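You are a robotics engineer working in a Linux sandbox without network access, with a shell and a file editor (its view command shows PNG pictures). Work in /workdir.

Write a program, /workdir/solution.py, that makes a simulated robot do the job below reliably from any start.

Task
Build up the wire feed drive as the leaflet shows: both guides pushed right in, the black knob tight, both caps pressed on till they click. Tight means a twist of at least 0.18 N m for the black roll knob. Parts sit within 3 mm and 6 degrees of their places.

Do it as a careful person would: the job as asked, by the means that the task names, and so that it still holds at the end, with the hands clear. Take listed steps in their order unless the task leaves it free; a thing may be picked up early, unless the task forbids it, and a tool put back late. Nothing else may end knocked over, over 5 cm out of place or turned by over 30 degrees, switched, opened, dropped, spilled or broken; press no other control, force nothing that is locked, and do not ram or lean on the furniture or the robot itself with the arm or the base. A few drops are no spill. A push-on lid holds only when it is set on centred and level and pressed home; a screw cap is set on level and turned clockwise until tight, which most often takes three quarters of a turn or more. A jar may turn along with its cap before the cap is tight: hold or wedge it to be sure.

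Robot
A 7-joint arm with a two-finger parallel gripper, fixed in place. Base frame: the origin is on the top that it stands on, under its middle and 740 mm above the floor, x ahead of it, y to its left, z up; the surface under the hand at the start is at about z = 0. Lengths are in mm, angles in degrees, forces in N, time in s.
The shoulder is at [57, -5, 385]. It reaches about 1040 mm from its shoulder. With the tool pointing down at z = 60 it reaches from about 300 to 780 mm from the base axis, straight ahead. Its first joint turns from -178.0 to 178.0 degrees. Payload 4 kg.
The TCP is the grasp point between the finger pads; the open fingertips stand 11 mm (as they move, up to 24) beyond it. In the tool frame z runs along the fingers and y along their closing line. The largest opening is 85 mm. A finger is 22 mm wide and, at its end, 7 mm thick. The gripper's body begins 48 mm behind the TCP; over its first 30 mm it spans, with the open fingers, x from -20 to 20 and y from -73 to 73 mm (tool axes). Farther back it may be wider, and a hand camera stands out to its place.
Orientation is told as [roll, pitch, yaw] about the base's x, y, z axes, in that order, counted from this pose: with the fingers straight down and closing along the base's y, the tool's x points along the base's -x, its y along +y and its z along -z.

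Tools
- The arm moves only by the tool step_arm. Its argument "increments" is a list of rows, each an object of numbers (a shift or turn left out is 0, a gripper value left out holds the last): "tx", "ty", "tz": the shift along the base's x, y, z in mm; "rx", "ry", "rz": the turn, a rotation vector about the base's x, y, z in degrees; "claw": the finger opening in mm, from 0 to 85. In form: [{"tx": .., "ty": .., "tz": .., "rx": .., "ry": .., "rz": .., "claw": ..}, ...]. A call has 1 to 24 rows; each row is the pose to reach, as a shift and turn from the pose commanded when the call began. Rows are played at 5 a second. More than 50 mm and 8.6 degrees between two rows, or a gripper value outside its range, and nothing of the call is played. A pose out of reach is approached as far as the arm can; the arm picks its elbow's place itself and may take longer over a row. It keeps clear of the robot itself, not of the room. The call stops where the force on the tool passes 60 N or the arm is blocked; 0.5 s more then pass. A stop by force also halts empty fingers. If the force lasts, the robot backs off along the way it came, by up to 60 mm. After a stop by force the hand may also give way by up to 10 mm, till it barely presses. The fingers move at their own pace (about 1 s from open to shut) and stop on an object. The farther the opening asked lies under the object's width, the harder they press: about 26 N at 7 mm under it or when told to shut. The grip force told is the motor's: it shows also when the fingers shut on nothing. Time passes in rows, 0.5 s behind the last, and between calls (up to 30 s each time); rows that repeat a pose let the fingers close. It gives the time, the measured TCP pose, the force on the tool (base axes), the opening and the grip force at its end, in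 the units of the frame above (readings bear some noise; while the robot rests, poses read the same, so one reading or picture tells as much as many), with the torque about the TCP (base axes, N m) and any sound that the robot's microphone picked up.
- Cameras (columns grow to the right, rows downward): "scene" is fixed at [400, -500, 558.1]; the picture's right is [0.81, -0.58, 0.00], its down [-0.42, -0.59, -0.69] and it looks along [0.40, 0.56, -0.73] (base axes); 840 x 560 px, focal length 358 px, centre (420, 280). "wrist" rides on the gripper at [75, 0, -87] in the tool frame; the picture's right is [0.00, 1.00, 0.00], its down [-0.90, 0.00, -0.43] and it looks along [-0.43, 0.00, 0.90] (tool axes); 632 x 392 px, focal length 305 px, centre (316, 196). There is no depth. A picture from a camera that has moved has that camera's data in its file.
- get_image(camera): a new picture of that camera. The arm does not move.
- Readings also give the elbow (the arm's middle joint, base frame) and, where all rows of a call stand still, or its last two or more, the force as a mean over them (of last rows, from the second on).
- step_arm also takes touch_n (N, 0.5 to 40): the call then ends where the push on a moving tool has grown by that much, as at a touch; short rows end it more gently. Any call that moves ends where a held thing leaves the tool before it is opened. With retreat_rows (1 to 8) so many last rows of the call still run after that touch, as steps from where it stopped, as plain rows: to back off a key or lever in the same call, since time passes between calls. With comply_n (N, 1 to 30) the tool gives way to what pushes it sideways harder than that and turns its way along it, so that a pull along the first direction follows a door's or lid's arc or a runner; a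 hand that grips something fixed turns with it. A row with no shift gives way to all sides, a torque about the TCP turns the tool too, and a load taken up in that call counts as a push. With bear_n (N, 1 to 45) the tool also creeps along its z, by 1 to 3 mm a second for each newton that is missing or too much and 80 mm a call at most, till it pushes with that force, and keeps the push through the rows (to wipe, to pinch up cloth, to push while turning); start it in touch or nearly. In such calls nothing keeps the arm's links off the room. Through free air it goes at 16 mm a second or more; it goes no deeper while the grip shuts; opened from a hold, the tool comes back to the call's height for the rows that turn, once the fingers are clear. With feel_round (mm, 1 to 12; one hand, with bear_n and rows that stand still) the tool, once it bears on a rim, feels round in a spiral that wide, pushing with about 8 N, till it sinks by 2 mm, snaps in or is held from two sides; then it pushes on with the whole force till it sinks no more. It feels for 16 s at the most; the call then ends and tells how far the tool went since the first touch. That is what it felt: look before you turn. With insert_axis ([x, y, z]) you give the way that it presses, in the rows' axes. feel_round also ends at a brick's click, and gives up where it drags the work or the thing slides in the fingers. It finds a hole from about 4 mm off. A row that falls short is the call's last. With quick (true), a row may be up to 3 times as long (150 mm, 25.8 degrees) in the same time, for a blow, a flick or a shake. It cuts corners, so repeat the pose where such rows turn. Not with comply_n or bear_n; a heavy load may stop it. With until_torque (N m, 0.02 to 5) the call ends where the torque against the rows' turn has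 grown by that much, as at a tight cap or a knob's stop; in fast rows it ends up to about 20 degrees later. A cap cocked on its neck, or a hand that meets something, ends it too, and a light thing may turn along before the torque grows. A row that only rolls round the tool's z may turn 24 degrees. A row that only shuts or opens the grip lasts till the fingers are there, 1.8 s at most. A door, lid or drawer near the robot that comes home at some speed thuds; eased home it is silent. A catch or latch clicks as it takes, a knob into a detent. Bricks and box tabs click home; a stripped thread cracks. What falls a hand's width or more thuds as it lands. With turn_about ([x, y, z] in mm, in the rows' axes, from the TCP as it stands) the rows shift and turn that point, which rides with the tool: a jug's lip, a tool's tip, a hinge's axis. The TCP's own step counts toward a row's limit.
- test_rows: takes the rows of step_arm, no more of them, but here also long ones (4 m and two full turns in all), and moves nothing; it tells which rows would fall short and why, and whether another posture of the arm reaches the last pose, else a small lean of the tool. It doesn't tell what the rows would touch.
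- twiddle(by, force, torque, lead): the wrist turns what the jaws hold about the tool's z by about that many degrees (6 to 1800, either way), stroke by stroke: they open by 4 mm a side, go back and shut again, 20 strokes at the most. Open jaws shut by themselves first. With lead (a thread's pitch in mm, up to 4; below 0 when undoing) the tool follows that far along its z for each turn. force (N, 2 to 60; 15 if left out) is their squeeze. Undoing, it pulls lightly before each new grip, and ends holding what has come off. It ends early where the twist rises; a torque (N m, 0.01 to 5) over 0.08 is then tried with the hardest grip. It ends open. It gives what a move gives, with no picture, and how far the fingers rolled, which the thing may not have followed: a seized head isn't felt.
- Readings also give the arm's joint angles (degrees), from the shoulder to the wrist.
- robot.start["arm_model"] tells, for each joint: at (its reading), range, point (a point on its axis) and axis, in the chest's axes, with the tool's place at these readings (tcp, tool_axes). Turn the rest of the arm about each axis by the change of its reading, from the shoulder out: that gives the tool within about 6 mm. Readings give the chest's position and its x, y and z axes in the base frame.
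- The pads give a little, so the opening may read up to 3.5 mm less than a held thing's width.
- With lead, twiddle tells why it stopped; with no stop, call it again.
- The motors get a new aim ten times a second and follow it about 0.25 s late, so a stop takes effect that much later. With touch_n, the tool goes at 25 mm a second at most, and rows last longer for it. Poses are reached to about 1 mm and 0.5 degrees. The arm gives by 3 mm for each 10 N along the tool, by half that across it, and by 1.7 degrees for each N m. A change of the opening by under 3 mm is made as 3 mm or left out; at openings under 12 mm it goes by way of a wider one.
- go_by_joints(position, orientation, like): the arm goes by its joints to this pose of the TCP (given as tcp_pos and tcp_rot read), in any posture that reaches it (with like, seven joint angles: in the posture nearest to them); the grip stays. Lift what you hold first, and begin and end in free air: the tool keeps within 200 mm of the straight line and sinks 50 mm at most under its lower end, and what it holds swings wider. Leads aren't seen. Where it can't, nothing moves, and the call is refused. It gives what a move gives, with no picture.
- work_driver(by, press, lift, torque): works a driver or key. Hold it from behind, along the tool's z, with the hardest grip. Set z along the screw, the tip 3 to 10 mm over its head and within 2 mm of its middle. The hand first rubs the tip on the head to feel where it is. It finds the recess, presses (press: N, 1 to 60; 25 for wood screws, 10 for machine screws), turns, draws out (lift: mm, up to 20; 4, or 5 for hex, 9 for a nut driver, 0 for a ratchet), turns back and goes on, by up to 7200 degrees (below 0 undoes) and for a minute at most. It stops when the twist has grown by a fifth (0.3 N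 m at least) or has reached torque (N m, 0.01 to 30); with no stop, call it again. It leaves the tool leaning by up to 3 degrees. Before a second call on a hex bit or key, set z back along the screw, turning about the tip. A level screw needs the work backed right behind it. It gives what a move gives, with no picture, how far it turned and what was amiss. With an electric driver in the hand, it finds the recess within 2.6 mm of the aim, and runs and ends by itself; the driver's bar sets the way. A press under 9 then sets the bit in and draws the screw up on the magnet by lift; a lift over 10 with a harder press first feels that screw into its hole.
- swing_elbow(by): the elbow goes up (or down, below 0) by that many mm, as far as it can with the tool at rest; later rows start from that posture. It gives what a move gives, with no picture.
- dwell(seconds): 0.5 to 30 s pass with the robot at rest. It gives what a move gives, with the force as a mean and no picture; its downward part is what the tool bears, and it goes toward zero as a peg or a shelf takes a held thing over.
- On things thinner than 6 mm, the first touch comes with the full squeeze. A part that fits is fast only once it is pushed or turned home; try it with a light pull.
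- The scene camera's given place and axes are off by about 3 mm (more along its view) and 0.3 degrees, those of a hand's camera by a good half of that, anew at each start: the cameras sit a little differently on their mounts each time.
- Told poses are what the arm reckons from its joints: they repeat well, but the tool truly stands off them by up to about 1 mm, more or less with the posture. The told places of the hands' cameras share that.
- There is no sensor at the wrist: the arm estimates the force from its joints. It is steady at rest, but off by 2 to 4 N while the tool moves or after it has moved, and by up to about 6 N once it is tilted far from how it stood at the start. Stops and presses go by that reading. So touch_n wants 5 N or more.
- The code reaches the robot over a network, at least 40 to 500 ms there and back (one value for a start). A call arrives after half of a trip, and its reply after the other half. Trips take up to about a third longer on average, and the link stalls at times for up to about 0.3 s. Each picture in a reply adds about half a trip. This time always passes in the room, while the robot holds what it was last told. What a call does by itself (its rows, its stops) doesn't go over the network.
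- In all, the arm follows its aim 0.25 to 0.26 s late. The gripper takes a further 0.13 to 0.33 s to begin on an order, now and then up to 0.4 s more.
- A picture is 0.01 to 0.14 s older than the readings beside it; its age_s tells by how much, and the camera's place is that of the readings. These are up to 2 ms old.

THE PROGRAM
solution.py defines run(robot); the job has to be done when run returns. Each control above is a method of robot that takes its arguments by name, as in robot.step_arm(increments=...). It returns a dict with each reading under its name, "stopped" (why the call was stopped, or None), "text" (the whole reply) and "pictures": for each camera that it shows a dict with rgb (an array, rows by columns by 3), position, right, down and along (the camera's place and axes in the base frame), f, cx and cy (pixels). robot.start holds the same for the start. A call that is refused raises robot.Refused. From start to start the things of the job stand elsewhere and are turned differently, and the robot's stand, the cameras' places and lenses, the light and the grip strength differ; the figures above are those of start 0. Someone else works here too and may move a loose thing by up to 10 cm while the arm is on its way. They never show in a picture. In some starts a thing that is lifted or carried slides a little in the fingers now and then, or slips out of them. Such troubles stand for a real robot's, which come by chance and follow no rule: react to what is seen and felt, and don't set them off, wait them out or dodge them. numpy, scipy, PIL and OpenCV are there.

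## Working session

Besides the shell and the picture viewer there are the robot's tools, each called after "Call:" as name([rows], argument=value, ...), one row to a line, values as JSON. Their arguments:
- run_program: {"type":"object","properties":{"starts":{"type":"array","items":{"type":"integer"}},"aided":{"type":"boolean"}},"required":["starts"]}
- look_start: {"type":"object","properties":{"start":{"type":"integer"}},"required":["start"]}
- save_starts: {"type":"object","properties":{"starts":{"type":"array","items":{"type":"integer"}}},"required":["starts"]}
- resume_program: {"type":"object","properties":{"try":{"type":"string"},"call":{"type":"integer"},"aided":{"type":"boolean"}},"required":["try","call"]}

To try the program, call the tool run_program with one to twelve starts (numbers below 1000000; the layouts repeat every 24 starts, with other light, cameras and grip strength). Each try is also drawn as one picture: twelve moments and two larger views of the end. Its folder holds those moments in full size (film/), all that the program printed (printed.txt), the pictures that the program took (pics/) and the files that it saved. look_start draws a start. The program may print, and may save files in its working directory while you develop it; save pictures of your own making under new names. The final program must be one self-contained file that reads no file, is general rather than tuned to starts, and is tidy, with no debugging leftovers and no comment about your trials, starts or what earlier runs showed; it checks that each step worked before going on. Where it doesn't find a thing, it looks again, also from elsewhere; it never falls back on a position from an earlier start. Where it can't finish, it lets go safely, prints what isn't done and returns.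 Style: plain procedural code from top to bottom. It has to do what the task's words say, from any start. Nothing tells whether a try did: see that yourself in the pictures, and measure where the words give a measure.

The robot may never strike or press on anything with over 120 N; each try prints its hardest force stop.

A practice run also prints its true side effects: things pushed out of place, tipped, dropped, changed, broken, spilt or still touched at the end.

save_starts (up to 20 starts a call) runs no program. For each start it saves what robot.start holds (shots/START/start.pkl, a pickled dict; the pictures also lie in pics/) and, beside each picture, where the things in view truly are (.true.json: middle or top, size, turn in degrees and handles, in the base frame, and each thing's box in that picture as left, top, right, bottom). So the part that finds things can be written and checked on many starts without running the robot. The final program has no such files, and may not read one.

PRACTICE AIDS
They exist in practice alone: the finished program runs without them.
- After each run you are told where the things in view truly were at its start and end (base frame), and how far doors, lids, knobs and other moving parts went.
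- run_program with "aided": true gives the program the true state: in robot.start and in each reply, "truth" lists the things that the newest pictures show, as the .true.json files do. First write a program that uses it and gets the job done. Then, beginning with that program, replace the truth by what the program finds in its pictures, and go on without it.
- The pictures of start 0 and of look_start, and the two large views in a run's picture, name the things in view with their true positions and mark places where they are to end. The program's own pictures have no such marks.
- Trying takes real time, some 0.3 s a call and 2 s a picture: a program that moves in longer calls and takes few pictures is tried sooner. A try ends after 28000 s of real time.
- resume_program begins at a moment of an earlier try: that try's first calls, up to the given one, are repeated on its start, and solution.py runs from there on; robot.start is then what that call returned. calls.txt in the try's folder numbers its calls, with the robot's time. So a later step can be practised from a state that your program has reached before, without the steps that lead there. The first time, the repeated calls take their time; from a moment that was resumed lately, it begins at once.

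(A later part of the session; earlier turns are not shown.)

Call:
run_program(starts=[67,68,69,70,71,72,73,74,75,76,77,78])

```text
start 67: the program ran to its end; ended at 1792 s after 439 calls; force stops 0; side effects: none; picture: runs/037_start67/film.png
truly, at the start (base frame, mm): square-bored drive roll middle [39.0, 502.0, 6.0], turned -8.0 degrees; pressure arm middle [142.0, 501.0, 20.0], turned 101.0 degrees; pressure roller middle [195.0, 285.0, 6.0], turned -96.0 degrees; blue inlet guide middle [305.0, 213.0, 18.0], turned -180.0 degrees; brass outlet guide middle [245.0, 217.0, 18.0], turned 0.0 degrees; orange-knobbed tensioner middle [306.0, 692.0, 10.0], turned -58.0 degrees; black roll knob middle [103.0, 376.0, 12.0], turned -150.0 degrees; red pivot cap middle [198.0, 370.0, 8.0], turned 85.0 degrees; yellow axle cap middle [135.0, 317.0, 8.0], turned -65.0 degrees; feed drive leaflet middle [486.0, 343.0, 133.0], turned -80.0 degrees; light switch rocker middle [635.0, 500.0, 453.0], turned to 7.0 degrees (shut -7.0, open 7.0); red tray middle [250.0, 30.0, 12.0], turned -90.0 degrees
truly, at the end (base frame, mm): square-bored drive roll middle [275.0, 420.0, 78.0], turned 90.0 degrees; pressure arm middle [142.0, 501.0, 20.0], turned 101.0 degrees; pressure roller middle [195.0, 285.0, 6.0], turned -96.0 degrees; blue inlet guide middle [295.0, 466.0, 78.0], turned -124.0 degrees; brass outlet guide middle [246.0, 221.0, 25.0], turned 10.0 degrees; orange-knobbed tensioner middle [306.0, 692.0, 10.0], turned -58.0 degrees; black roll knob middle [274.0, 420.0, 96.0], turned -91.0 degrees; red pivot cap middle [198.0, 370.0, 8.0], turned 85.0 degrees; yellow axle cap middle [135.0, 317.0, 8.0], turned -65.0 degrees; feed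 drive leaflet middle [486.0, 343.0, 133.0], turned -80.0 degrees; red tray middle [250.0, 30.0, 12.0], turned -90.0 degrees; torch leaflet middle [494.0, -120.0, 133.0], turned -90.0 degrees; cream swirl ring middle [155.0, -10.0, 8.0], turned -90.0 degrees; copper torch nozzle middle [155.0, -75.0, 13.0], turned -90.0 degrees
truly, parts that move: light switch rocker turns from -7 (shut) to 7 (open) degrees: 7 at the start, 7 to 7 on the way, 7 at the end; door lever turns from 0 (shut) to 40 (open) degrees: -0 at the start, -0 to -0 on the way, -0 at the end
brass guide: it slipped out of the fingers
brass guide: it is nowhere to be seen
brass guide: it is nowhere to be seen
brass guide: it is nowhere to be seen
brass guide: it is nowhere to be seen
brass guide: it is nowhere to be seen
brass guide: it is nowhere to be seen
Not done: brass guide, pressure arm, red cap, pressure roller, yellow cap, tensioner.

start 68: the program ran to its end; ended at 1033 s after 464 calls; force stops 0; side effects: none; picture: runs/037_start68/film.png
truly, at the start (base frame, mm): square-bored drive roll middle [210.0, 410.0, 6.0], turned -91.0 degrees; pressure arm middle [138.0, 512.0, 20.0], turned -93.0 degrees; pressure roller middle [376.0, 347.0, 6.0], turned 83.0 degrees; blue inlet guide middle [305.0, 163.0, 18.0], turned -180.0 degrees; brass outlet guide middle [245.0, 167.0, 18.0], turned 0.0 degrees; orange-knobbed tensioner middle [283.0, 556.0, 10.0], turned 125.0 degrees; black roll knob middle [39.0, 430.0, 12.0], turned 59.0 degrees; red pivot cap middle [87.0, 351.0, 8.0], turned 45.0 degrees; yellow axle cap middle [149.0, 273.0, 8.0], turned -53.0 degrees; feed drive leaflet middle [514.0, 337.0, 133.0], turned -90.0 degrees
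truly, at the end (base frame, mm): square-bored drive roll middle [274.0, 370.0, 78.0], turned 90.0 degrees; pressure arm middle [319.0, 362.0, 82.0], turned -90.0 degrees; pressure roller middle [310.0, 370.0, 78.0], turned -141.0 degrees; blue inlet guide middle [295.0, 416.0, 78.0], turned -122.0 degrees; brass outlet guide middle [295.0, 324.0, 78.0], turned 0.0 degrees; orange-knobbed tensioner middle [132.0, 336.0, 10.0], turned 92.0 degrees; black roll knob middle [275.0, 370.0, 96.0], turned 83.0 degrees; red pivot cap middle [327.0, 425.0, 95.0], turned 30.0 degrees; yellow axle cap middle [310.0, 370.0, 93.0], turned 22.0 degrees; red tray middle [250.0, -20.0, 12.0], turned -90.0 degrees; cream swirl ring middle [155.0, -60.0, 8.0], turned -90.0 degrees; copper torch nozzle middle [155.0, -125.0, 13.0], turned -90.0 degrees; feed drive leaflet middle [514.0, 337.0, 133.0], turned -90.0 degrees
drive roll: it slipped out of the fingers
drive roll: it slipped out of the fingers
pressure roller: it slipped out of the fingers
tensioner: it slipped out of the fingers
tensioner: the arm stopped on its way: None
tensioner: the arm stopped on its way: None
tensioner: the arm stopped on its way: the held thing left the tool; the commanded pose is now the measured one
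tensioner: the arm stopped on its way: None
tensioner: the arm stopped on its way: None
tensioner: the arm stopped on its way: None
Not done: tensioner.

start 69: the program ran to its end; ended at 797 s after 328 calls; force stops 0; side effects: none; picture: runs/037_start69/film.png
truly, at the start (base frame, mm): square-bored drive roll middle [316.0, 757.0, 6.0], turned -104.0 degrees; pressure arm middle [248.0, 593.0, 20.0], turned -84.0 degrees; pressure roller middle [184.0, 651.0, 6.0], turned 166.0 degrees; blue inlet guide middle [355.0, 363.0, 18.0], turned -180.0 degrees; brass outlet guide middle [295.0, 367.0, 18.0], turned 0.0 degrees; orange-knobbed tensioner middle [158.0, 761.0, 10.0], turned -126.0 degrees; black roll knob middle [230.0, 452.0, 12.0], turned 127.0 degrees; red pivot cap middle [150.0, 532.0, 8.0], turned -12.0 degrees; yellow axle cap middle [208.0, 355.0, 8.0], turned 73.0 degrees
truly, at the end (base frame, mm): square-bored drive roll middle [325.0, 570.0, 78.0], turned -90.0 degrees; pressure arm middle [369.0, 561.0, 82.0], turned -90.0 degrees; pressure roller middle [360.0, 570.0, 78.0], turned 151.0 degrees; blue inlet guide middle [345.0, 616.0, 78.0], turned -175.0 degrees; brass outlet guide middle [345.0, 524.0, 78.0], turned 180.0 degrees; orange-knobbed tensioner middle [367.0, 498.0, 94.0], turned -90.0 degrees; black roll knob middle [324.0, 570.0, 96.0], turned -136.0 degrees; red pivot cap middle [377.0, 625.0, 95.0], turned -12.0 degrees; yellow axle cap middle [360.0, 570.0, 93.0], turned 73.0 degrees; feed drive leaflet middle [514.0, 537.0, 133.0], turned -86.0 degrees; red tray middle [300.0, 180.0, 12.0], turned -90.0 degrees; cream swirl ring middle [205.0, 140.0, 8.0], turned -90.0 degrees
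The wire feed drive is built up.

start 70: the program ran to its end; ended at 1171 s after 417 calls; force stops 0; side effects: none; picture: runs/037_start70/film.png
truly, at the start (base frame, mm): square-bored drive roll middle [518.0, -83.0, 6.0], turned -88.0 degrees; pressure arm middle [513.0, 362.0, 20.0], turned -99.0 degrees; pressure roller middle [675.0, 239.0, 6.0], turned -46.0 degrees; blue inlet guide middle [437.0, -65.0, 18.0], turned 135.0 degrees; brass outlet guide middle [397.0, -20.0, 18.0], turned -45.0 degrees; orange-knobbed tensioner middle [725.0, 309.0, 10.0], turned 1.0 degrees; black roll knob middle [595.0, 211.0, 12.0], turned 28.0 degrees; red pivot cap middle [523.0, 141.0, 8.0], turned -59.0 degrees; yellow axle cap middle [435.0, 208.0, 8.0], turned -110.0 degrees; feed drive leaflet middle [738.0, -73.0, 133.0], turned -135.0 degrees
truly, at the end (base frame, mm): square-bored drive roll middle [562.0, 103.0, 78.0], turned -45.0 degrees; pressure arm middle [587.0, 66.0, 82.0], turned -136.0 degrees; pressure roller middle [587.0, 78.0, 78.0], turned -151.0 degrees; blue inlet guide middle [609.0, 121.0, 78.0], turned -126.0 degrees; brass outlet guide middle [544.0, 56.0, 78.0], turned 135.0 degrees; orange-knobbed tensioner middle [541.0, 22.0, 94.0], turned -135.0 degrees; black roll knob middle [562.0, 103.0, 96.0], turned 50.0 degrees; red pivot cap middle [638.0, 105.0, 95.0], turned 170.0 degrees; yellow axle cap middle [587.0, 78.0, 93.0], turned -124.0 degrees; feed drive leaflet middle [738.0, -73.0, 133.0], turned -135.0 degrees; red tray middle [269.0, -156.0, 12.0], turned -135.0 degrees; light switch rocker middle [874.0, -96.0, 453.0], turned to 7.0 degrees (shut -7.0, open 7.0)
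truly, parts that move: light switch rocker turns from -7 (shut) to 7 (open) degrees: 7 at the start, 7 to 7 on the way, 7 at the end
red cap: it slipped out of the fingers
tensioner: it slipped out of the fingers
The wire feed drive is built up.

start 71: the program ran to its end; ended at 798 s after 344 calls; force stops 0; side effects: none; picture: runs/037_start71/film.png
truly, at the start (base frame, mm): square-bored drive roll middle [445.0, 145.0, 6.0], turned -124.0 degrees; pressure arm middle [638.0, 250.0, 20.0], turned 180.0 degrees; pressure roller middle [364.0, 114.0, 6.0], turned 48.0 degrees; blue inlet guide middle [366.0, -65.0, 18.0], turned 135.0 degrees; brass outlet guide middle [327.0, -20.0, 18.0], turned -45.0 degrees; orange-knobbed tensioner middle [468.0, 343.0, 10.0], turned -9.0 degrees; black roll knob middle [504.0, 188.0, 12.0], turned 95.0 degrees; red pivot cap middle [394.0, 202.0, 8.0], turned -146.0 degrees; yellow axle cap middle [384.0, 20.0, 8.0], turned -65.0 degrees; light switch rocker middle [803.0, -96.0, 453.0], turned to 7.0 degrees (shut -7.0, open 7.0); feed drive leaflet middle [660.0, -43.0, 133.0], turned -138.0 degrees
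truly, at the end (base frame, mm): square-bored drive roll middle [491.0, 103.0, 78.0], turned 135.0 degrees; pressure arm middle [517.0, 65.0, 82.0], turned -135.0 degrees; pressure roller middle [517.0, 77.0, 78.0], turned 47.0 degrees; blue inlet guide middle [538.0, 121.0, 78.0], turned -133.0 degrees; brass outlet guide middle [473.0, 56.0, 78.0], turned 134.0 degrees; orange-knobbed tensioner middle [470.0, 22.0, 94.0], turned -135.0 degrees; black roll knob middle [491.0, 103.0, 96.0], turned -71.0 degrees; red pivot cap middle [567.0, 105.0, 95.0], turned -145.0 degrees; yellow axle cap middle [517.0, 77.0, 93.0], turned 55.0 degrees; feed drive leaflet middle [660.0, -43.0, 133.0], turned -138.0 degrees; red tray middle [198.0, -156.0, 12.0], turned -135.0 degrees; light switch rocker middle [803.0, -96.0, 453.0], turned to 7.0 degrees (shut -7.0, open 7.0)
truly, parts that move: light switch rocker turns from -7 (shut) to 7 (open) degrees: 7 at the start, 7 to 7 on the way, 7 at the end
tensioner: it slipped out of the fingers
The wire feed drive is built up.

start 72: the program ran to its end; ended at 837 s after 326 calls; force stops 0; side effects: none; picture: runs/037_start72/film.png
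truly, at the start (base frame, mm): square-bored drive roll middle [493.0, -171.0, 6.0], turned 29.0 degrees; pressure arm middle [788.0, -243.0, 20.0], turned -138.0 degrees; pressure roller middle [669.0, -256.0, 6.0], turned -135.0 degrees; blue inlet guide middle [313.0, -305.0, 18.0], turned 90.0 degrees; brass outlet guide middle [317.0, -245.0, 18.0], turned -90.0 degrees; orange-knobbed tensioner middle [601.0, -21.0, 10.0], turned -85.0 degrees; black roll knob middle [448.0, -49.0, 12.0], turned 57.0 degrees; red pivot cap middle [293.0, -161.0, 8.0], turned 146.0 degrees; yellow axle cap middle [359.0, -177.0, 8.0], turned -61.0 degrees; torch leaflet middle [-20.0, -494.0, 133.0], turned 180.0 degrees; red tray middle [130.0, -250.0, 12.0], turned 180.0 degrees
truly, at the end (base frame, mm): square-bored drive roll middle [520.0, -274.0, 78.0], turned -90.0 degrees; pressure arm middle [512.0, -319.0, 82.0], turned 180.0 degrees; pressure roller middle [520.0, -310.0, 78.0], turned -60.0 degrees; blue inlet guide middle [566.0, -295.0, 78.0], turned -179.0 degrees; brass outlet guide middle [474.0, -295.0, 78.0], turned -90.0 degrees; orange-knobbed tensioner middle [448.0, -316.0, 94.0], turned 180.0 degrees; black roll knob middle [520.0, -275.0, 96.0], turned -12.0 degrees; red pivot cap middle [575.0, -327.0, 95.0], turned 160.0 degrees; yellow axle cap middle [520.0, -310.0, 93.0], turned -61.0 degrees; feed drive leaflet middle [605.0, -514.0, 133.0], turned 179.0 degrees; red tray middle [130.0, -250.0, 12.0], turned 180.0 degrees; light switch rocker middle [600.0, -636.0, 453.0], turned to 7.0 degrees (shut -7.0, open 7.0); cream swirl ring middle [90.0, -155.0, 8.0], turned -180.0 degrees
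truly, parts that move: light switch rocker turns from -7 (shut) to 7 (open) degrees: 7 at the start, 7 to 7 on the way, 7 at the end; door lever turns from 0 (shut) to 40 (open) degrees: -0 at the start, -0 to -0 on the way, -0 at the end
The wire feed drive is built up.

start 73: the program ran to its end; ended at 906 s after 352 calls; force stops 0; side effects: none; picture: runs/037_start73/film.png
truly, at the start (base frame, mm): square-bored drive roll middle [817.0, -197.0, 6.0], turned 43.0 degrees; pressure arm middle [611.0, -54.0, 20.0], turned -174.0 degrees; pressure roller middle [371.0, -156.0, 6.0], turned 84.0 degrees; blue inlet guide middle [313.0, -305.0, 18.0], turned 90.0 degrees; brass outlet guide middle [317.0, -245.0, 18.0], turned -90.0 degrees; orange-knobbed tensioner middle [797.0, -311.0, 10.0], turned -121.0 degrees; black roll knob middle [687.0, -257.0, 12.0], turned -48.0 degrees; red pivot cap middle [299.0, -167.0, 8.0], turned -169.0 degrees; yellow axle cap middle [442.0, -111.0, 8.0], turned 24.0 degrees
truly, at the end (base frame, mm): square-bored drive roll middle [520.0, -275.0, 78.0], turned 0.0 degrees; pressure arm middle [512.0, -319.0, 82.0], turned -180.0 degrees; pressure roller middle [520.0, -310.0, 78.0], turned 84.0 degrees; blue inlet guide middle [566.0, -295.0, 78.0], turned -177.0 degrees; brass outlet guide middle [474.0, -295.0, 78.0], turned 90.0 degrees; orange-knobbed tensioner middle [448.0, -316.0, 94.0], turned 180.0 degrees; black roll knob middle [520.0, -274.0, 96.0], turned -8.0 degrees; red pivot cap middle [575.0, -327.0, 95.0], turned -154.0 degrees; yellow axle cap middle [520.0, -310.0, 93.0], turned 10.0 degrees; feed drive leaflet middle [610.0, -489.0, 133.0], turned 179.0 degrees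; red tray middle [130.0, -250.0, 12.0], turned -180.0 degrees; cream swirl ring middle [90.0, -155.0, 8.0], turned -180.0 degrees
The wire feed drive is built up.

start 74: the program ran to its end; ended at 1160 s after 362 calls; force stops 0; side effects: none; picture: runs/037_start74/film.png
truly, at the start (base frame, mm): square-bored drive roll middle [180.0, 624.0, 6.0], turned -113.0 degrees; pressure arm middle [248.0, 456.0, 20.0], turned -82.0 degrees; pressure roller middle [208.0, 284.0, 6.0], turned 178.0 degrees; blue inlet guide middle [355.0, 213.0, 18.0], turned -180.0 degrees; brass outlet guide middle [295.0, 217.0, 18.0], turned 0.0 degrees; orange-knobbed tensioner middle [307.0, 670.0, 10.0], turned -171.0 degrees; black roll knob middle [114.0, 475.0, 12.0], turned -132.0 degrees; red pivot cap middle [177.0, 469.0, 8.0], turned -23.0 degrees; yellow axle cap middle [274.0, 305.0, 8.0], turned -47.0 degrees; feed drive leaflet middle [527.0, 460.0, 133.0], turned -93.0 degrees; light switch rocker middle [685.0, 500.0, 453.0], turned to 7.0 degrees (shut -7.0, open 7.0); red tray middle [300.0, 30.0, 12.0], turned -90.0 degrees
truly, at the end (base frame, mm): square-bored drive roll middle [324.0, 420.0, 78.0], turned -91.0 degrees; pressure arm middle [369.0, 412.0, 82.0], turned -90.0 degrees; pressure roller middle [360.0, 420.0, 78.0], turned 72.0 degrees; blue inlet guide middle [345.0, 466.0, 78.0], turned -119.0 degrees; brass outlet guide middle [345.0, 374.0, 78.0], turned 0.0 degrees; orange-knobbed tensioner middle [366.0, 348.0, 94.0], turned -90.0 degrees; black roll knob middle [324.0, 420.0, 96.0], turned -77.0 degrees; red pivot cap middle [377.0, 475.0, 95.0], turned -24.0 degrees; yellow axle cap middle [360.0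, 420.0, 93.0], turned 73.0 degrees; feed drive leaflet middle [527.0, 460.0, 133.0], turned -93.0 degrees; red tray middle [300.0, 30.0, 12.0], turned -90.0 degrees; light switch rocker middle [685.0, 500.0, 453.0], turned to 7.0 degrees (shut -7.0, open 7.0)
truly, parts that move: light switch rocker turns from -7 (shut) to 7 (open) degrees: 7 at the start, 7 to 7 on the way, 7 at the end
drive roll: it slipped out of the fingers
pressure roller: it slipped out of the fingers
pressure roller: it slipped out of the fingers
tensioner: it slipped out of the fingers
The wire feed drive is built up.

start 75: the program ran to its end; ended at 738 s after 318 calls; force stops 0; side effects: none; picture: runs/037_start75/film.png
truly, at the start (base frame, mm): square-bored drive roll middle [661.0, 426.0, 6.0], turned -55.0 degrees; pressure arm middle [763.0, 343.0, 20.0], turned 80.0 degrees; pressure roller middle [606.0, 322.0, 6.0], turned 98.0 degrees; blue inlet guide middle [437.0, 6.0, 18.0], turned 135.0 degrees; brass outlet guide middle [397.0, 51.0, 18.0], turned -45.0 degrees; orange-knobbed tensioner middle [534.0, 393.0, 10.0], turned 148.0 degrees; black roll knob middle [472.0, 215.0, 12.0], turned -101.0 degrees; red pivot cap middle [405.0, 230.0, 8.0], turned -114.0 degrees; yellow axle cap middle [372.0, 193.0, 8.0], turned 156.0 degrees
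truly, at the end (base frame, mm): square-bored drive roll middle [562.0, 174.0, 78.0], turned 45.0 degrees; pressure arm middle [587.0, 136.0, 82.0], turned -135.0 degrees; pressure roller middle [587.0, 149.0, 78.0], turned 98.0 degrees; blue inlet guide middle [609.0, 192.0, 78.0], turned -135.0 degrees; brass outlet guide middle [544.0, 126.0, 78.0], turned -45.0 degrees; orange-knobbed tensioner middle [540.0, 93.0, 94.0], turned -135.0 degrees; black roll knob middle [562.0, 173.0, 96.0], turned -72.0 degrees; red pivot cap middle [638.0, 175.0, 95.0], turned -144.0 degrees; yellow axle cap middle [587.0, 148.0, 93.0], turned 141.0 degrees; feed drive leaflet middle [712.0, -23.0, 133.0], turned -135.0 degrees; red tray middle [269.0, -85.0, 12.0], turned -135.0 degrees; cream swirl ring middle [173.0, -46.0, 8.0], turned -135.0 degrees
The wire feed drive is built up.

start 76: the program ran to its end; ended at 768 s after 310 calls; force stops 0; side effects: none; picture: runs/037_start76/film.png
truly, at the start (base frame, mm): square-bored drive roll middle [376.0, 514.0, 6.0], turned 107.0 degrees; pressure arm middle [183.0, 566.0, 20.0], turned 18.0 degrees; pressure roller middle [271.0, 486.0, 6.0], turned -33.0 degrees; blue inlet guide middle [355.0, 163.0, 18.0], turned -180.0 degrees; brass outlet guide middle [295.0, 167.0, 18.0], turned 0.0 degrees; orange-knobbed tensioner middle [385.0, 638.0, 10.0], turned 178.0 degrees; black roll knob middle [217.0, 401.0, 12.0], turned 121.0 degrees; red pivot cap middle [185.0, 307.0, 8.0], turned 128.0 degrees; yellow axle cap middle [247.0, 353.0, 8.0], turned 3.0 degrees; feed drive leaflet middle [530.0, 405.0, 133.0], turned -89.0 degrees; light switch rocker middle [685.0, 450.0, 453.0], turned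 to 7.0 degrees (shut -7.0, open 7.0); red tray middle [300.0, -20.0, 12.0], turned -90.0 degrees
truly, at the end (base frame, mm): square-bored drive roll middle [324.0, 370.0, 78.0], turned 90.0 degrees; pressure arm middle [369.0, 361.0, 82.0], turned -90.0 degrees; pressure roller middle [360.0, 370.0, 78.0], turned 163.0 degrees; blue inlet guide middle [345.0, 416.0, 78.0], turned -95.0 degrees; brass outlet guide middle [345.0, 324.0, 78.0], turned 1.0 degrees; orange-knobbed tensioner middle [366.0, 298.0, 94.0], turned -90.0 degrees; black roll knob middle [324.0, 370.0, 96.0], turned -44.0 degrees; red pivot cap middle [377.0, 425.0, 95.0], turned 99.0 degrees; yellow axle cap middle [360.0, 370.0, 93.0], turned 18.0 degrees; feed drive leaflet middle [530.0, 405.0, 133.0], turned -89.0 degrees; red tray middle [300.0, -20.0, 12.0], turned -90.0 degrees; light switch rocker middle [685.0, 450.0, 453.0], turned to 7.0 degrees (shut -7.0, open 7.0); cream swirl ring middle [205.0, -60.0, 8.0], turned -90.0 degrees
truly, parts that move: light switch rocker turns from -7 (shut) to 7 (open) degrees: 7 at the start, 7 to 7 on the way, 7 at the end
The wire feed drive is built up.

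start 77: the program ran to its end; ended at 836 s after 344 calls; force stops 0; side effects: none; picture: runs/037_start77/film.png
truly, at the start (base frame, mm): square-bored drive roll middle [638.0, 37.0, 6.0], turned 114.0 degrees; pressure arm middle [531.0, 391.0, 20.0], turned -121.0 degrees; pressure roller middle [399.0, 156.0, 6.0], turned 177.0 degrees; blue inlet guide middle [366.0, -136.0, 18.0], turned 135.0 degrees; brass outlet guide middle [327.0, -91.0, 18.0], turned -45.0 degrees; orange-knobbed tensioner middle [653.0, 228.0, 10.0], turned 173.0 degrees; black roll knob middle [538.0, 169.0, 12.0], turned -131.0 degrees; red pivot cap middle [256.0, 55.0, 8.0], turned 52.0 degrees; yellow axle cap middle [351.0, 25.0, 8.0], turned -40.0 degrees
truly, at the end (base frame, mm): square-bored drive roll middle [491.0, 32.0, 78.0], turned 45.0 degrees; pressure arm middle [517.0, -6.0, 82.0], turned -135.0 degrees; pressure roller middle [517.0, 6.0, 78.0], turned 134.0 degrees; blue inlet guide middle [538.0, 50.0, 78.0], turned -139.0 degrees; brass outlet guide middle [473.0, -15.0, 78.0], turned 134.0 degrees; orange-knobbed tensioner middle [470.0, -48.0, 94.0], turned 45.0 degrees; black roll knob middle [491.0, 32.0, 96.0], turned -94.0 degrees; red pivot cap middle [567.0, 34.0, 95.0], turned -53.0 degrees; yellow axle cap middle [517.0, 6.0, 93.0], turned -39.0 degrees; feed drive leaflet middle [717.0, -87.0, 133.0], turned -136.0 degrees; red tray middle [198.0, -226.0, 12.0], turned -135.0 degrees; cream swirl ring middle [102.0, -187.0, 8.0], turned -135.0 degrees
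pressure roller: it slipped out of the fingers
tensioner: it slipped out of the fingers
The wire feed drive is built up.

start 78: the program ran to its end; ended at 828 s after 335 calls; force stops 0; side effects: none; picture: runs/037_start78/film.png
truly, at the start (base frame, mm): square-bored drive roll middle [664.0, 346.0, 6.0], turned -65.0 degrees; pressure arm middle [660.0, 545.0, 20.0], turned -45.0 degrees; pressure roller middle [503.0, -77.0, 6.0], turned -74.0 degrees; blue inlet guide middle [437.0, 6.0, 18.0], turned 135.0 degrees; brass outlet guide middle [397.0, 51.0, 18.0], turned -45.0 degrees; orange-knobbed tensioner middle [463.0, 394.0, 10.0], turned 157.0 degrees; black roll knob middle [599.0, 373.0, 12.0], turned -104.0 degrees; red pivot cap middle [488.0, 271.0, 8.0], turned 172.0 degrees; yellow axle cap middle [381.0, 101.0, 8.0], turned 71.0 degrees
truly, at the end (base frame, mm): square-bored drive roll middle [562.0, 174.0, 78.0], turned -135.0 degrees; pressure arm middle [588.0, 136.0, 82.0], turned -135.0 degrees; pressure roller middle [588.0, 148.0, 78.0], turned -29.0 degrees; blue inlet guide middle [609.0, 192.0, 78.0], turned -135.0 degrees; brass outlet guide middle [544.0, 127.0, 78.0], turned 135.0 degrees; orange-knobbed tensioner middle [540.0, 93.0, 94.0], turned -135.0 degrees; black roll knob middle [562.0, 173.0, 96.0], turned -46.0 degrees; red pivot cap middle [638.0, 175.0, 95.0], turned 172.0 degrees; yellow axle cap middle [588.0, 148.0, 93.0], turned 71.0 degrees; feed drive leaflet middle [757.0, 69.0, 133.0], turned -138.0 degrees; red tray middle [269.0, -85.0, 12.0], turned -135.0 degrees; light switch rocker middle [874.0, -25.0, 453.0], turned to 7.0 degrees (shut -7.0, open 7.0); cream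 swirl ring middle [173.0, -46.0, 8.0], turned -135.0 degrees
truly, parts that move: light switch rocker turns from -7 (shut) to 7 (open) degrees: 7 at the start, 7 to 7 on the way, 7 at the end
drive roll: it slipped out of the fingers
drive roll: it slipped out of the fingers
The wire feed drive is built up.
```

```bash
cd /workdir && grep -n "MOUNT brass" -A22 runs/037_start67/log.txt | head -34 | cut -c1-200; echo; grep -n "MOUNT tensioner" -A16 runs/037_start68/log.txt | head -75 | cut -c1-235
```

```text
109:MOUNT brass guide t552 cpu26
110-TAKE brass guide 0.5 t552 cpu26
111-  grip tier=0 turn180 w15 tilt0 room4.2 open29 at [209.2, -47.6, 18.4] slant0
112-  look p022 t569.8 H[223.4, -47.2, 89.3] F[0.3, 0.1, 0.9] w28.8  
113-  examine brass guide seen1.00 edges0.75 col0.90 ap1.00 moved [0.3 2.4] -2 
114-    move {'touch_n': 8} to [222.9, -50.0, 34.7] t574.6 H[222.4, -50.1, 34.8] F[0.1, 0.0, 1.2] w28.8  
115-    move {} to [222.9, -50.0, 69.7] t578.4 H[223.5, -50.7, 70.0] F[0.1, 0.5, 0.9] w0.0  stopped in row 4: the held thing left the tool; the commanded pose is 
116-!!!! brass guide: it slipped out of the fingers
117-STATE 5 t 578.4
118:MOUNT brass guide t578 cpu26
119-SEARCH brass guide t578 cpu26
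120-  look p023 t588.4 H[205.0, 9.6, 102.8] F[0.7, 0.4, 1.4] w85.2  
121-  look p024 t594.4 H[198.2, 17.6, 100.2] F[0.4, 0.3, 0.7] w85.2  
122-  look p025 t610.8 H[5.2, -31.4, 160.2] F[0.5, 1.8, -0.3] w85.2  
123-  look p026 t614.9 H[-38.9, -5.7, 154.5] F[1.3, 0.8, 0.6] w85.2  
124-  look p027 t631.1 H[210.3, -20.6, 158.2] F[1.2, 0.4, 1.7] w85.2  
125-  sightings brass guide 1 [([204.3, -49.7, 18.2], 0, 'seen1.00 edges0.69 col0.92 ap1.00')] 
126-  look p028 t633.6 H[209.5, -20.2, 199.4] F[1.6, 1.1, 1.4] w85.2  
127-  sightings brass guide 1 [([203.8, -49.6, 18.2], 0, 'seen1.00 edges0.75 col0.90 ap1.00')] 
128-  look p029 t648.5 H[-129.8, 9.7, 218.3] F[0.1, 1.0, -0.4] w85.2  
129-  sightings brass guide 1 [] 
130-  look p030 t652.5 H[129.9, 10.0, 218.5] F[0.4, 1.2, 0.5] w85.2  
131-  sightings brass guide 1 [([208.8, -50.4, 18.2], 0, 'seen0.98 edges0.67 col0.78 ap1.00')] 
132-  look p031 t668.4 H[224.6, -21.6, 116.9] F[1.5, 0.7, 0.6] w85.2  
133-  look p032 t682.3 H[186.6, -44.9, 113.5] F[1.2, 1.1, 0.7] w85.2  
134-  sightings brass guide 2 [([204.5, -49.8, 18.2], 0, 'seen1.00 edges0.52 col0.83 ap0.94')] 
135-  look p033 t688.0 H[129.8, -160.2, 219.0] F[0.6, 1.8, -1.0] w85.2  
136-  sightings brass guide 1 [([209.0, -47.2, 18.2], 0, 'seen1.00 edges0.61 col0.84 ap1.00')] 
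137-  look p034 t706.1 H[223.9, -20.7, 116.6] F[0.1, 0.2, 1.3] w85.2  
138-  look p035 t720.1 H[186.9, -45.0, 113.5] F[0.8, 2.2, 1.3] w85.2  
139-  sightings brass guide 2 [([204.6, -49.9, 18.2], 0, 'seen1.00 edges0.53 col0.83 ap0.94')] 
140-  look p036 t726.4 H[-170.3, -160.2, 218.2] F[0.9, 1.5, 0.2] w85.2  
--
160:MOUNT brass guide t791 cpu34

334:MOUNT tensioner t871 cpu58
335-STRAIGHTEN_ARM t871 cpu58
336-TAKE tensioner 0.5 t871 cpu58
337-  grip tier=0 turn0 w6 tilt0 room31.2 open20 at [-216.2, 32.4, -0.2] slant0
338-  look p053 t882.8 H[-199.1, 7.7, 83.6] F[0.0, -0.6, 0.3] w19.9  
339-  examine tensioner seen1.00 edges0.56 col0.73 ap1.00 moved [0.  0.1] 0 
340-    move {'touch_n': 8} to [-198.8, 7.9, 29.0] t886.8 H[-198.6, 7.6, 29.1] F[-0.5, 1.3, 0.3] w19.9  
341-PUT_ON_PIN tensioner t890 cpu58
342-    swing FAILED from [67, 63, 0, 66, -1, 50, -31] to [79, 59, 0, 77, 0, 44, -43] [-198.0, -125.0, 64.0] at [76, 60, 0, 74, -1, 46, -39] [-0.1 -0.4 -0.3] t891.6 H[-202.7, -87.3, 64.3] F[-2.7, -0.6, 0.9] w0.0  the held thing left th
343-!!!! tensioner: it slipped out of the fingers
344-STATE 13 t 891.6
345:MOUNT tensioner t892 cpu59
346-STRAIGHTEN_ARM t892 cpu59
347-SEARCH tensioner t892 cpu59
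348-  look p054 t898.4 H[-220.6, -93.0, 158.3] F[2.1, 0.5, -0.6] w85.0  
349-  sightings tensioner 1 [([-195.3, 30.5, 10.0], 90, 'seen1.00 edges0.56 col0.86 ap1.00'), ([-203.0, 26.1, 0.0], 0, 'seen1.00 edges0.48 col0.87 ap0.99')] 
350-  look p055 t900.6 H[-148.6, -91.8, 108.9] F[-0.5, 0.3, 0.1] w85.0  
351-  look p056 t904.3 H[-196.6, -75.8, 100.3] F[0.8, 0.2, -1.8] w85.0  
352-  sightings tensioner 2 [([-194.8, 30.6, 9.8], 90, 'seen1.00 edges0.55 col0.82 ap1.00'), ([-202.7, 25.7, -0.2], 0, 'seen1.00 edges0.42 col0.83 ap0.99')] 
353-  FOUND tensioner [-148.0, -62.1, 9.8] slant90 p056
354-TAKE tensioner 0.2 t904 cpu60
355-  grip tier=2 turn0 w6 tilt0 room15.8 open20 at [-194.8, 30.6, 9.8] slant90
356-  look p057 t911.1 H[-187.3, -0.1, 84.3] F[1.4, -0.4, -1.8] w19.9  
357-  examine tensioner seen1.00 edges0.44 col0.74 ap1.00 moved [-0.7 -0. ] -0 
358-    move {'touch_n': 8} to [-187.6, 0.4, 29.0] t915.0 H[-187.2, 0.4, 28.9] F[-1.3, -1.2, 1.3] w19.9  
359-SET_DOWN t918 cpu61
360-    swing [78, 46, -1, 122, 4, 12, 10] t925.2 H[10.4, -163.9, 58.7] F[1.4, 0.9, -1.9] w5.9  
361-    move {'touch_n': 6} to [10.7, -163.8, 23.9] t928.3 H[10.0, -163.8, 28.9] F[0.6, 1.3, -0.5] w5.9  stopped in row 13: TOUCH; the commanded pose now lies on the row's lin
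--
369:MOUNT tensioner t951 cpu66
370-STRAIGHTEN_ARM t951 cpu66
371-TAKE tensioner 0.5 t951 cpu66
372-  grip tier=1 turn270 w18 tilt55 room89.2 open32 at [-20.0, -155.0, 9.8] slant90
373-    swing FAILED from [109, 57, 5, 93, 6, 55, -111] to [137, 76, 38, 98, -17, 54, -99] [60.3, -237.2, 7.6] at [108, 69, -7, 96, 33, 62, -144] [0.2 0.  0.2] t972.1 H[56.6, -242.1, 17.8] F[-8.3, 4.0, 26.0] w34.7  
374-    swing FAILED from [109, 57, 5, 93, 6, 55, -111] to [165, 95, 70, 102, -40, 53, -87] [-16.8, -233.2, 57.6] at [108, 69, -7, 96, 33, 62, -144] [ 21.3 -16.3  15.6] t972.1 H[56.6, -242.1, 17.8] F[-8.3, 4.0, 26.0] w34.7  
375-    swing FAILED from [82, 26, -11, 85, 6, 60, -92] to [165, 95, 70, 102, -40, 53, -87] [-16.8, -233.2, 57.6] at [108, 69, -7, 96, 33, 62, -144] [ 21.3 -16.3  15.6] t972.1 H[56.6, -242.1, 17.8] F[-8.3, 4.0, 26.0] w34.7  
376-!!!! tensioner: the arm stopped on its way: None
377-STATE 15 t 972.1
378:MOUNT tensioner t972 cpu68
379-STRAIGHTEN_ARM t972 cpu68
380-TAKE tensioner 0.5 t972 cpu68
381-  grip tier=1 turn270 w18 tilt55 room89.2 open32 at [-20.0, -155.0, 9.8] slant90
382-    swing FAILED from [108, 69, -7, 96, 33, 62, -144] to [108, 62, -7, 96, 33, 69, -144] [35.5, -234.7, 83.1] at [109, 67, -6, 97, 33, 62, -144] [ 1.5 -1.7 -0.6] t976.3 H[51.5, -234.1, 35.0] F[-2.7, -0.3, -1.8] w27.7  the held thin
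383-!!!! tensioner: the arm stopped on its way: the held thing left the tool; the commanded pose is now the measured one
384-STATE 16 t 976.3
385:MOUNT tensioner t976 cpu70
386-STRAIGHTEN_ARM t976 cpu70
387-TAKE tensioner 0.5 t976 cpu70
388-  grip tier=1 turn270 w18 tilt55 room89.2 open32 at [-20.0, -155.0, 9.8] slant90
389-    swing FAILED from [109, 57, 5, 93, 7, 55, -111] to [137, 76, 37, 98, -17, 54, -99] [60.2, -237.1, 9.1] at [108, 69, -8, 96, 34, 62, -144] [ 0.4 -0.2  0.2] t1000.3 H[56.5, -241.0, 18.2] F[-7.3, 4.9, 21.9] w32.0  
390-    swing FAILED from [109, 57, 5, 93, 7, 55, -111] to [165, 95, 70, 102, -40, 53, -87] [-16.8, -233.2, 57.6] at [108, 69, -8, 96, 34, 62, -144] [ 21.6 -16.4  15.4] t1000.3 H[56.5, -241.0, 18.2] F[-7.3, 4.9, 21.9] w32.0  
391-    swing FAILED from [84, 25, -9, 85, 5, 60, -91] to [165, 95, 70, 102, -40, 53, -87] [-16.8, -233.2, 57.6] at [108, 69, -8, 96, 34, 62, -144] [ 21.6 -16.4  15.4] t1000.3 H[56.5, -241.0, 18.2] F[-7.3, 4.9, 21.9] w32.0  
392-!!!! tensioner: the arm stopped on its way: None
393-STATE 17 t 1000.3
394:MOUNT tensioner t1000 cpu72
395-STRAIGHTEN_ARM t1000 cpu72
396-TAKE tensioner 0.5 t1000 cpu72
397-  grip tier=1 turn270 w18 tilt55 room89.2 open32 at [-20.0, -155.0, 9.8] slant90
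398-    swing FAILED from [108, 71, -12, 98, 34, 74, -154] to [136, 80, 29, 100, -3, 67, -121] [161.1, -206.0, 58.7] at [108, 72, -11, 98, 34, 75, -154] [-3.6 -6.3 -3.2] t1009.4 H[120.1, -219.4, 59.7] F[0.4, 2.0, -0.5] w32.4  
399-    swing FAILED from [108, 71, -12, 98, 34, 74, -154] to [165, 88, 70, 102, -40, 60, -87] [10.6, -272.3, 70.9] at [108, 72, -11, 98, 34, 75, -154] [24.   3.7 16.4] t1009.4 H[120.1, -219.4, 59.7] F[0.4, 2.0, -0.5] w32.4  
400-    swing FAILED from [109, 62, -6, 96, 33, 68, -143] to [165, 88, 70, 102, -40, 60, -87] [10.6, -272.3, 70.9] at [108, 72, -11, 98, 34, 75, -154] [24.   3.7 16.4] t1009.4 H[120.1, -219.4, 59.7] F[0.4, 2.0, -0.5] w32.4  
401-!!!! tensioner: the arm stopped on its way: None
402-STATE 18 t 1009.4
403:MOUNT tensioner t1009 cpu74
404-STRAIGHTEN_ARM t1009 cpu74
405-TAKE tensioner 0.5 t1009 cpu74
406-  grip tier=1 turn270 w18 tilt55 room89.2 open32 at [-20.0, -155.0, 9.8] slant90
407-    swing FAILED from [109, 56, 4, 93, 8, 54, -112] to [137, 76, 37, 98, -16, 54, -100] [59.8, -236.9, 9.2] at [108, 69, -7, 97, 34, 60, -145] [-0.4 -0.   0. ] t1030.4 H[58.9, -237.4, 15.3] F[-4.0, -0.3, 17.8] w44.5  
408-    swing FAILED from [109, 56, 4, 93, 8, 54, -112] to [165, 95, 70, 102, -40, 53, -87] [-16.8, -233.2, 57.6] at [108, 69, -7, 97, 34, 60, -145] [ 20.6 -16.2  15.2] t1030.4 H[58.9, -237.4, 15.3] F[-4.0, -0.3, 17.8] w44.5  
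409-    swing FAILED from [85, 25, -8, 85, 4, 60, -91] to [165, 95, 70, 102, -40, 53, -87] [-16.8, -233.2, 57.6] at [108, 69, -7, 97, 34, 60, -145] [ 20.6 -16.2  15.2] t1030.4 H[58.9, -237.4, 15.3] F[-4.0, -0.3, 17.8] w44.5  
410-!!!! tensioner: the arm stopped on its way: None
411-    move {} to [58.9, -237.4, 239.8] t1031.2 H[60.5, -236.5, 65.0] F[-1.0, 1.2, -2.1] w32.8  stopped in row 2: the held thing left the tool; the commanded pose is 
412-!!!! Not done: tensioner.
413-END t1033 cpu75
```

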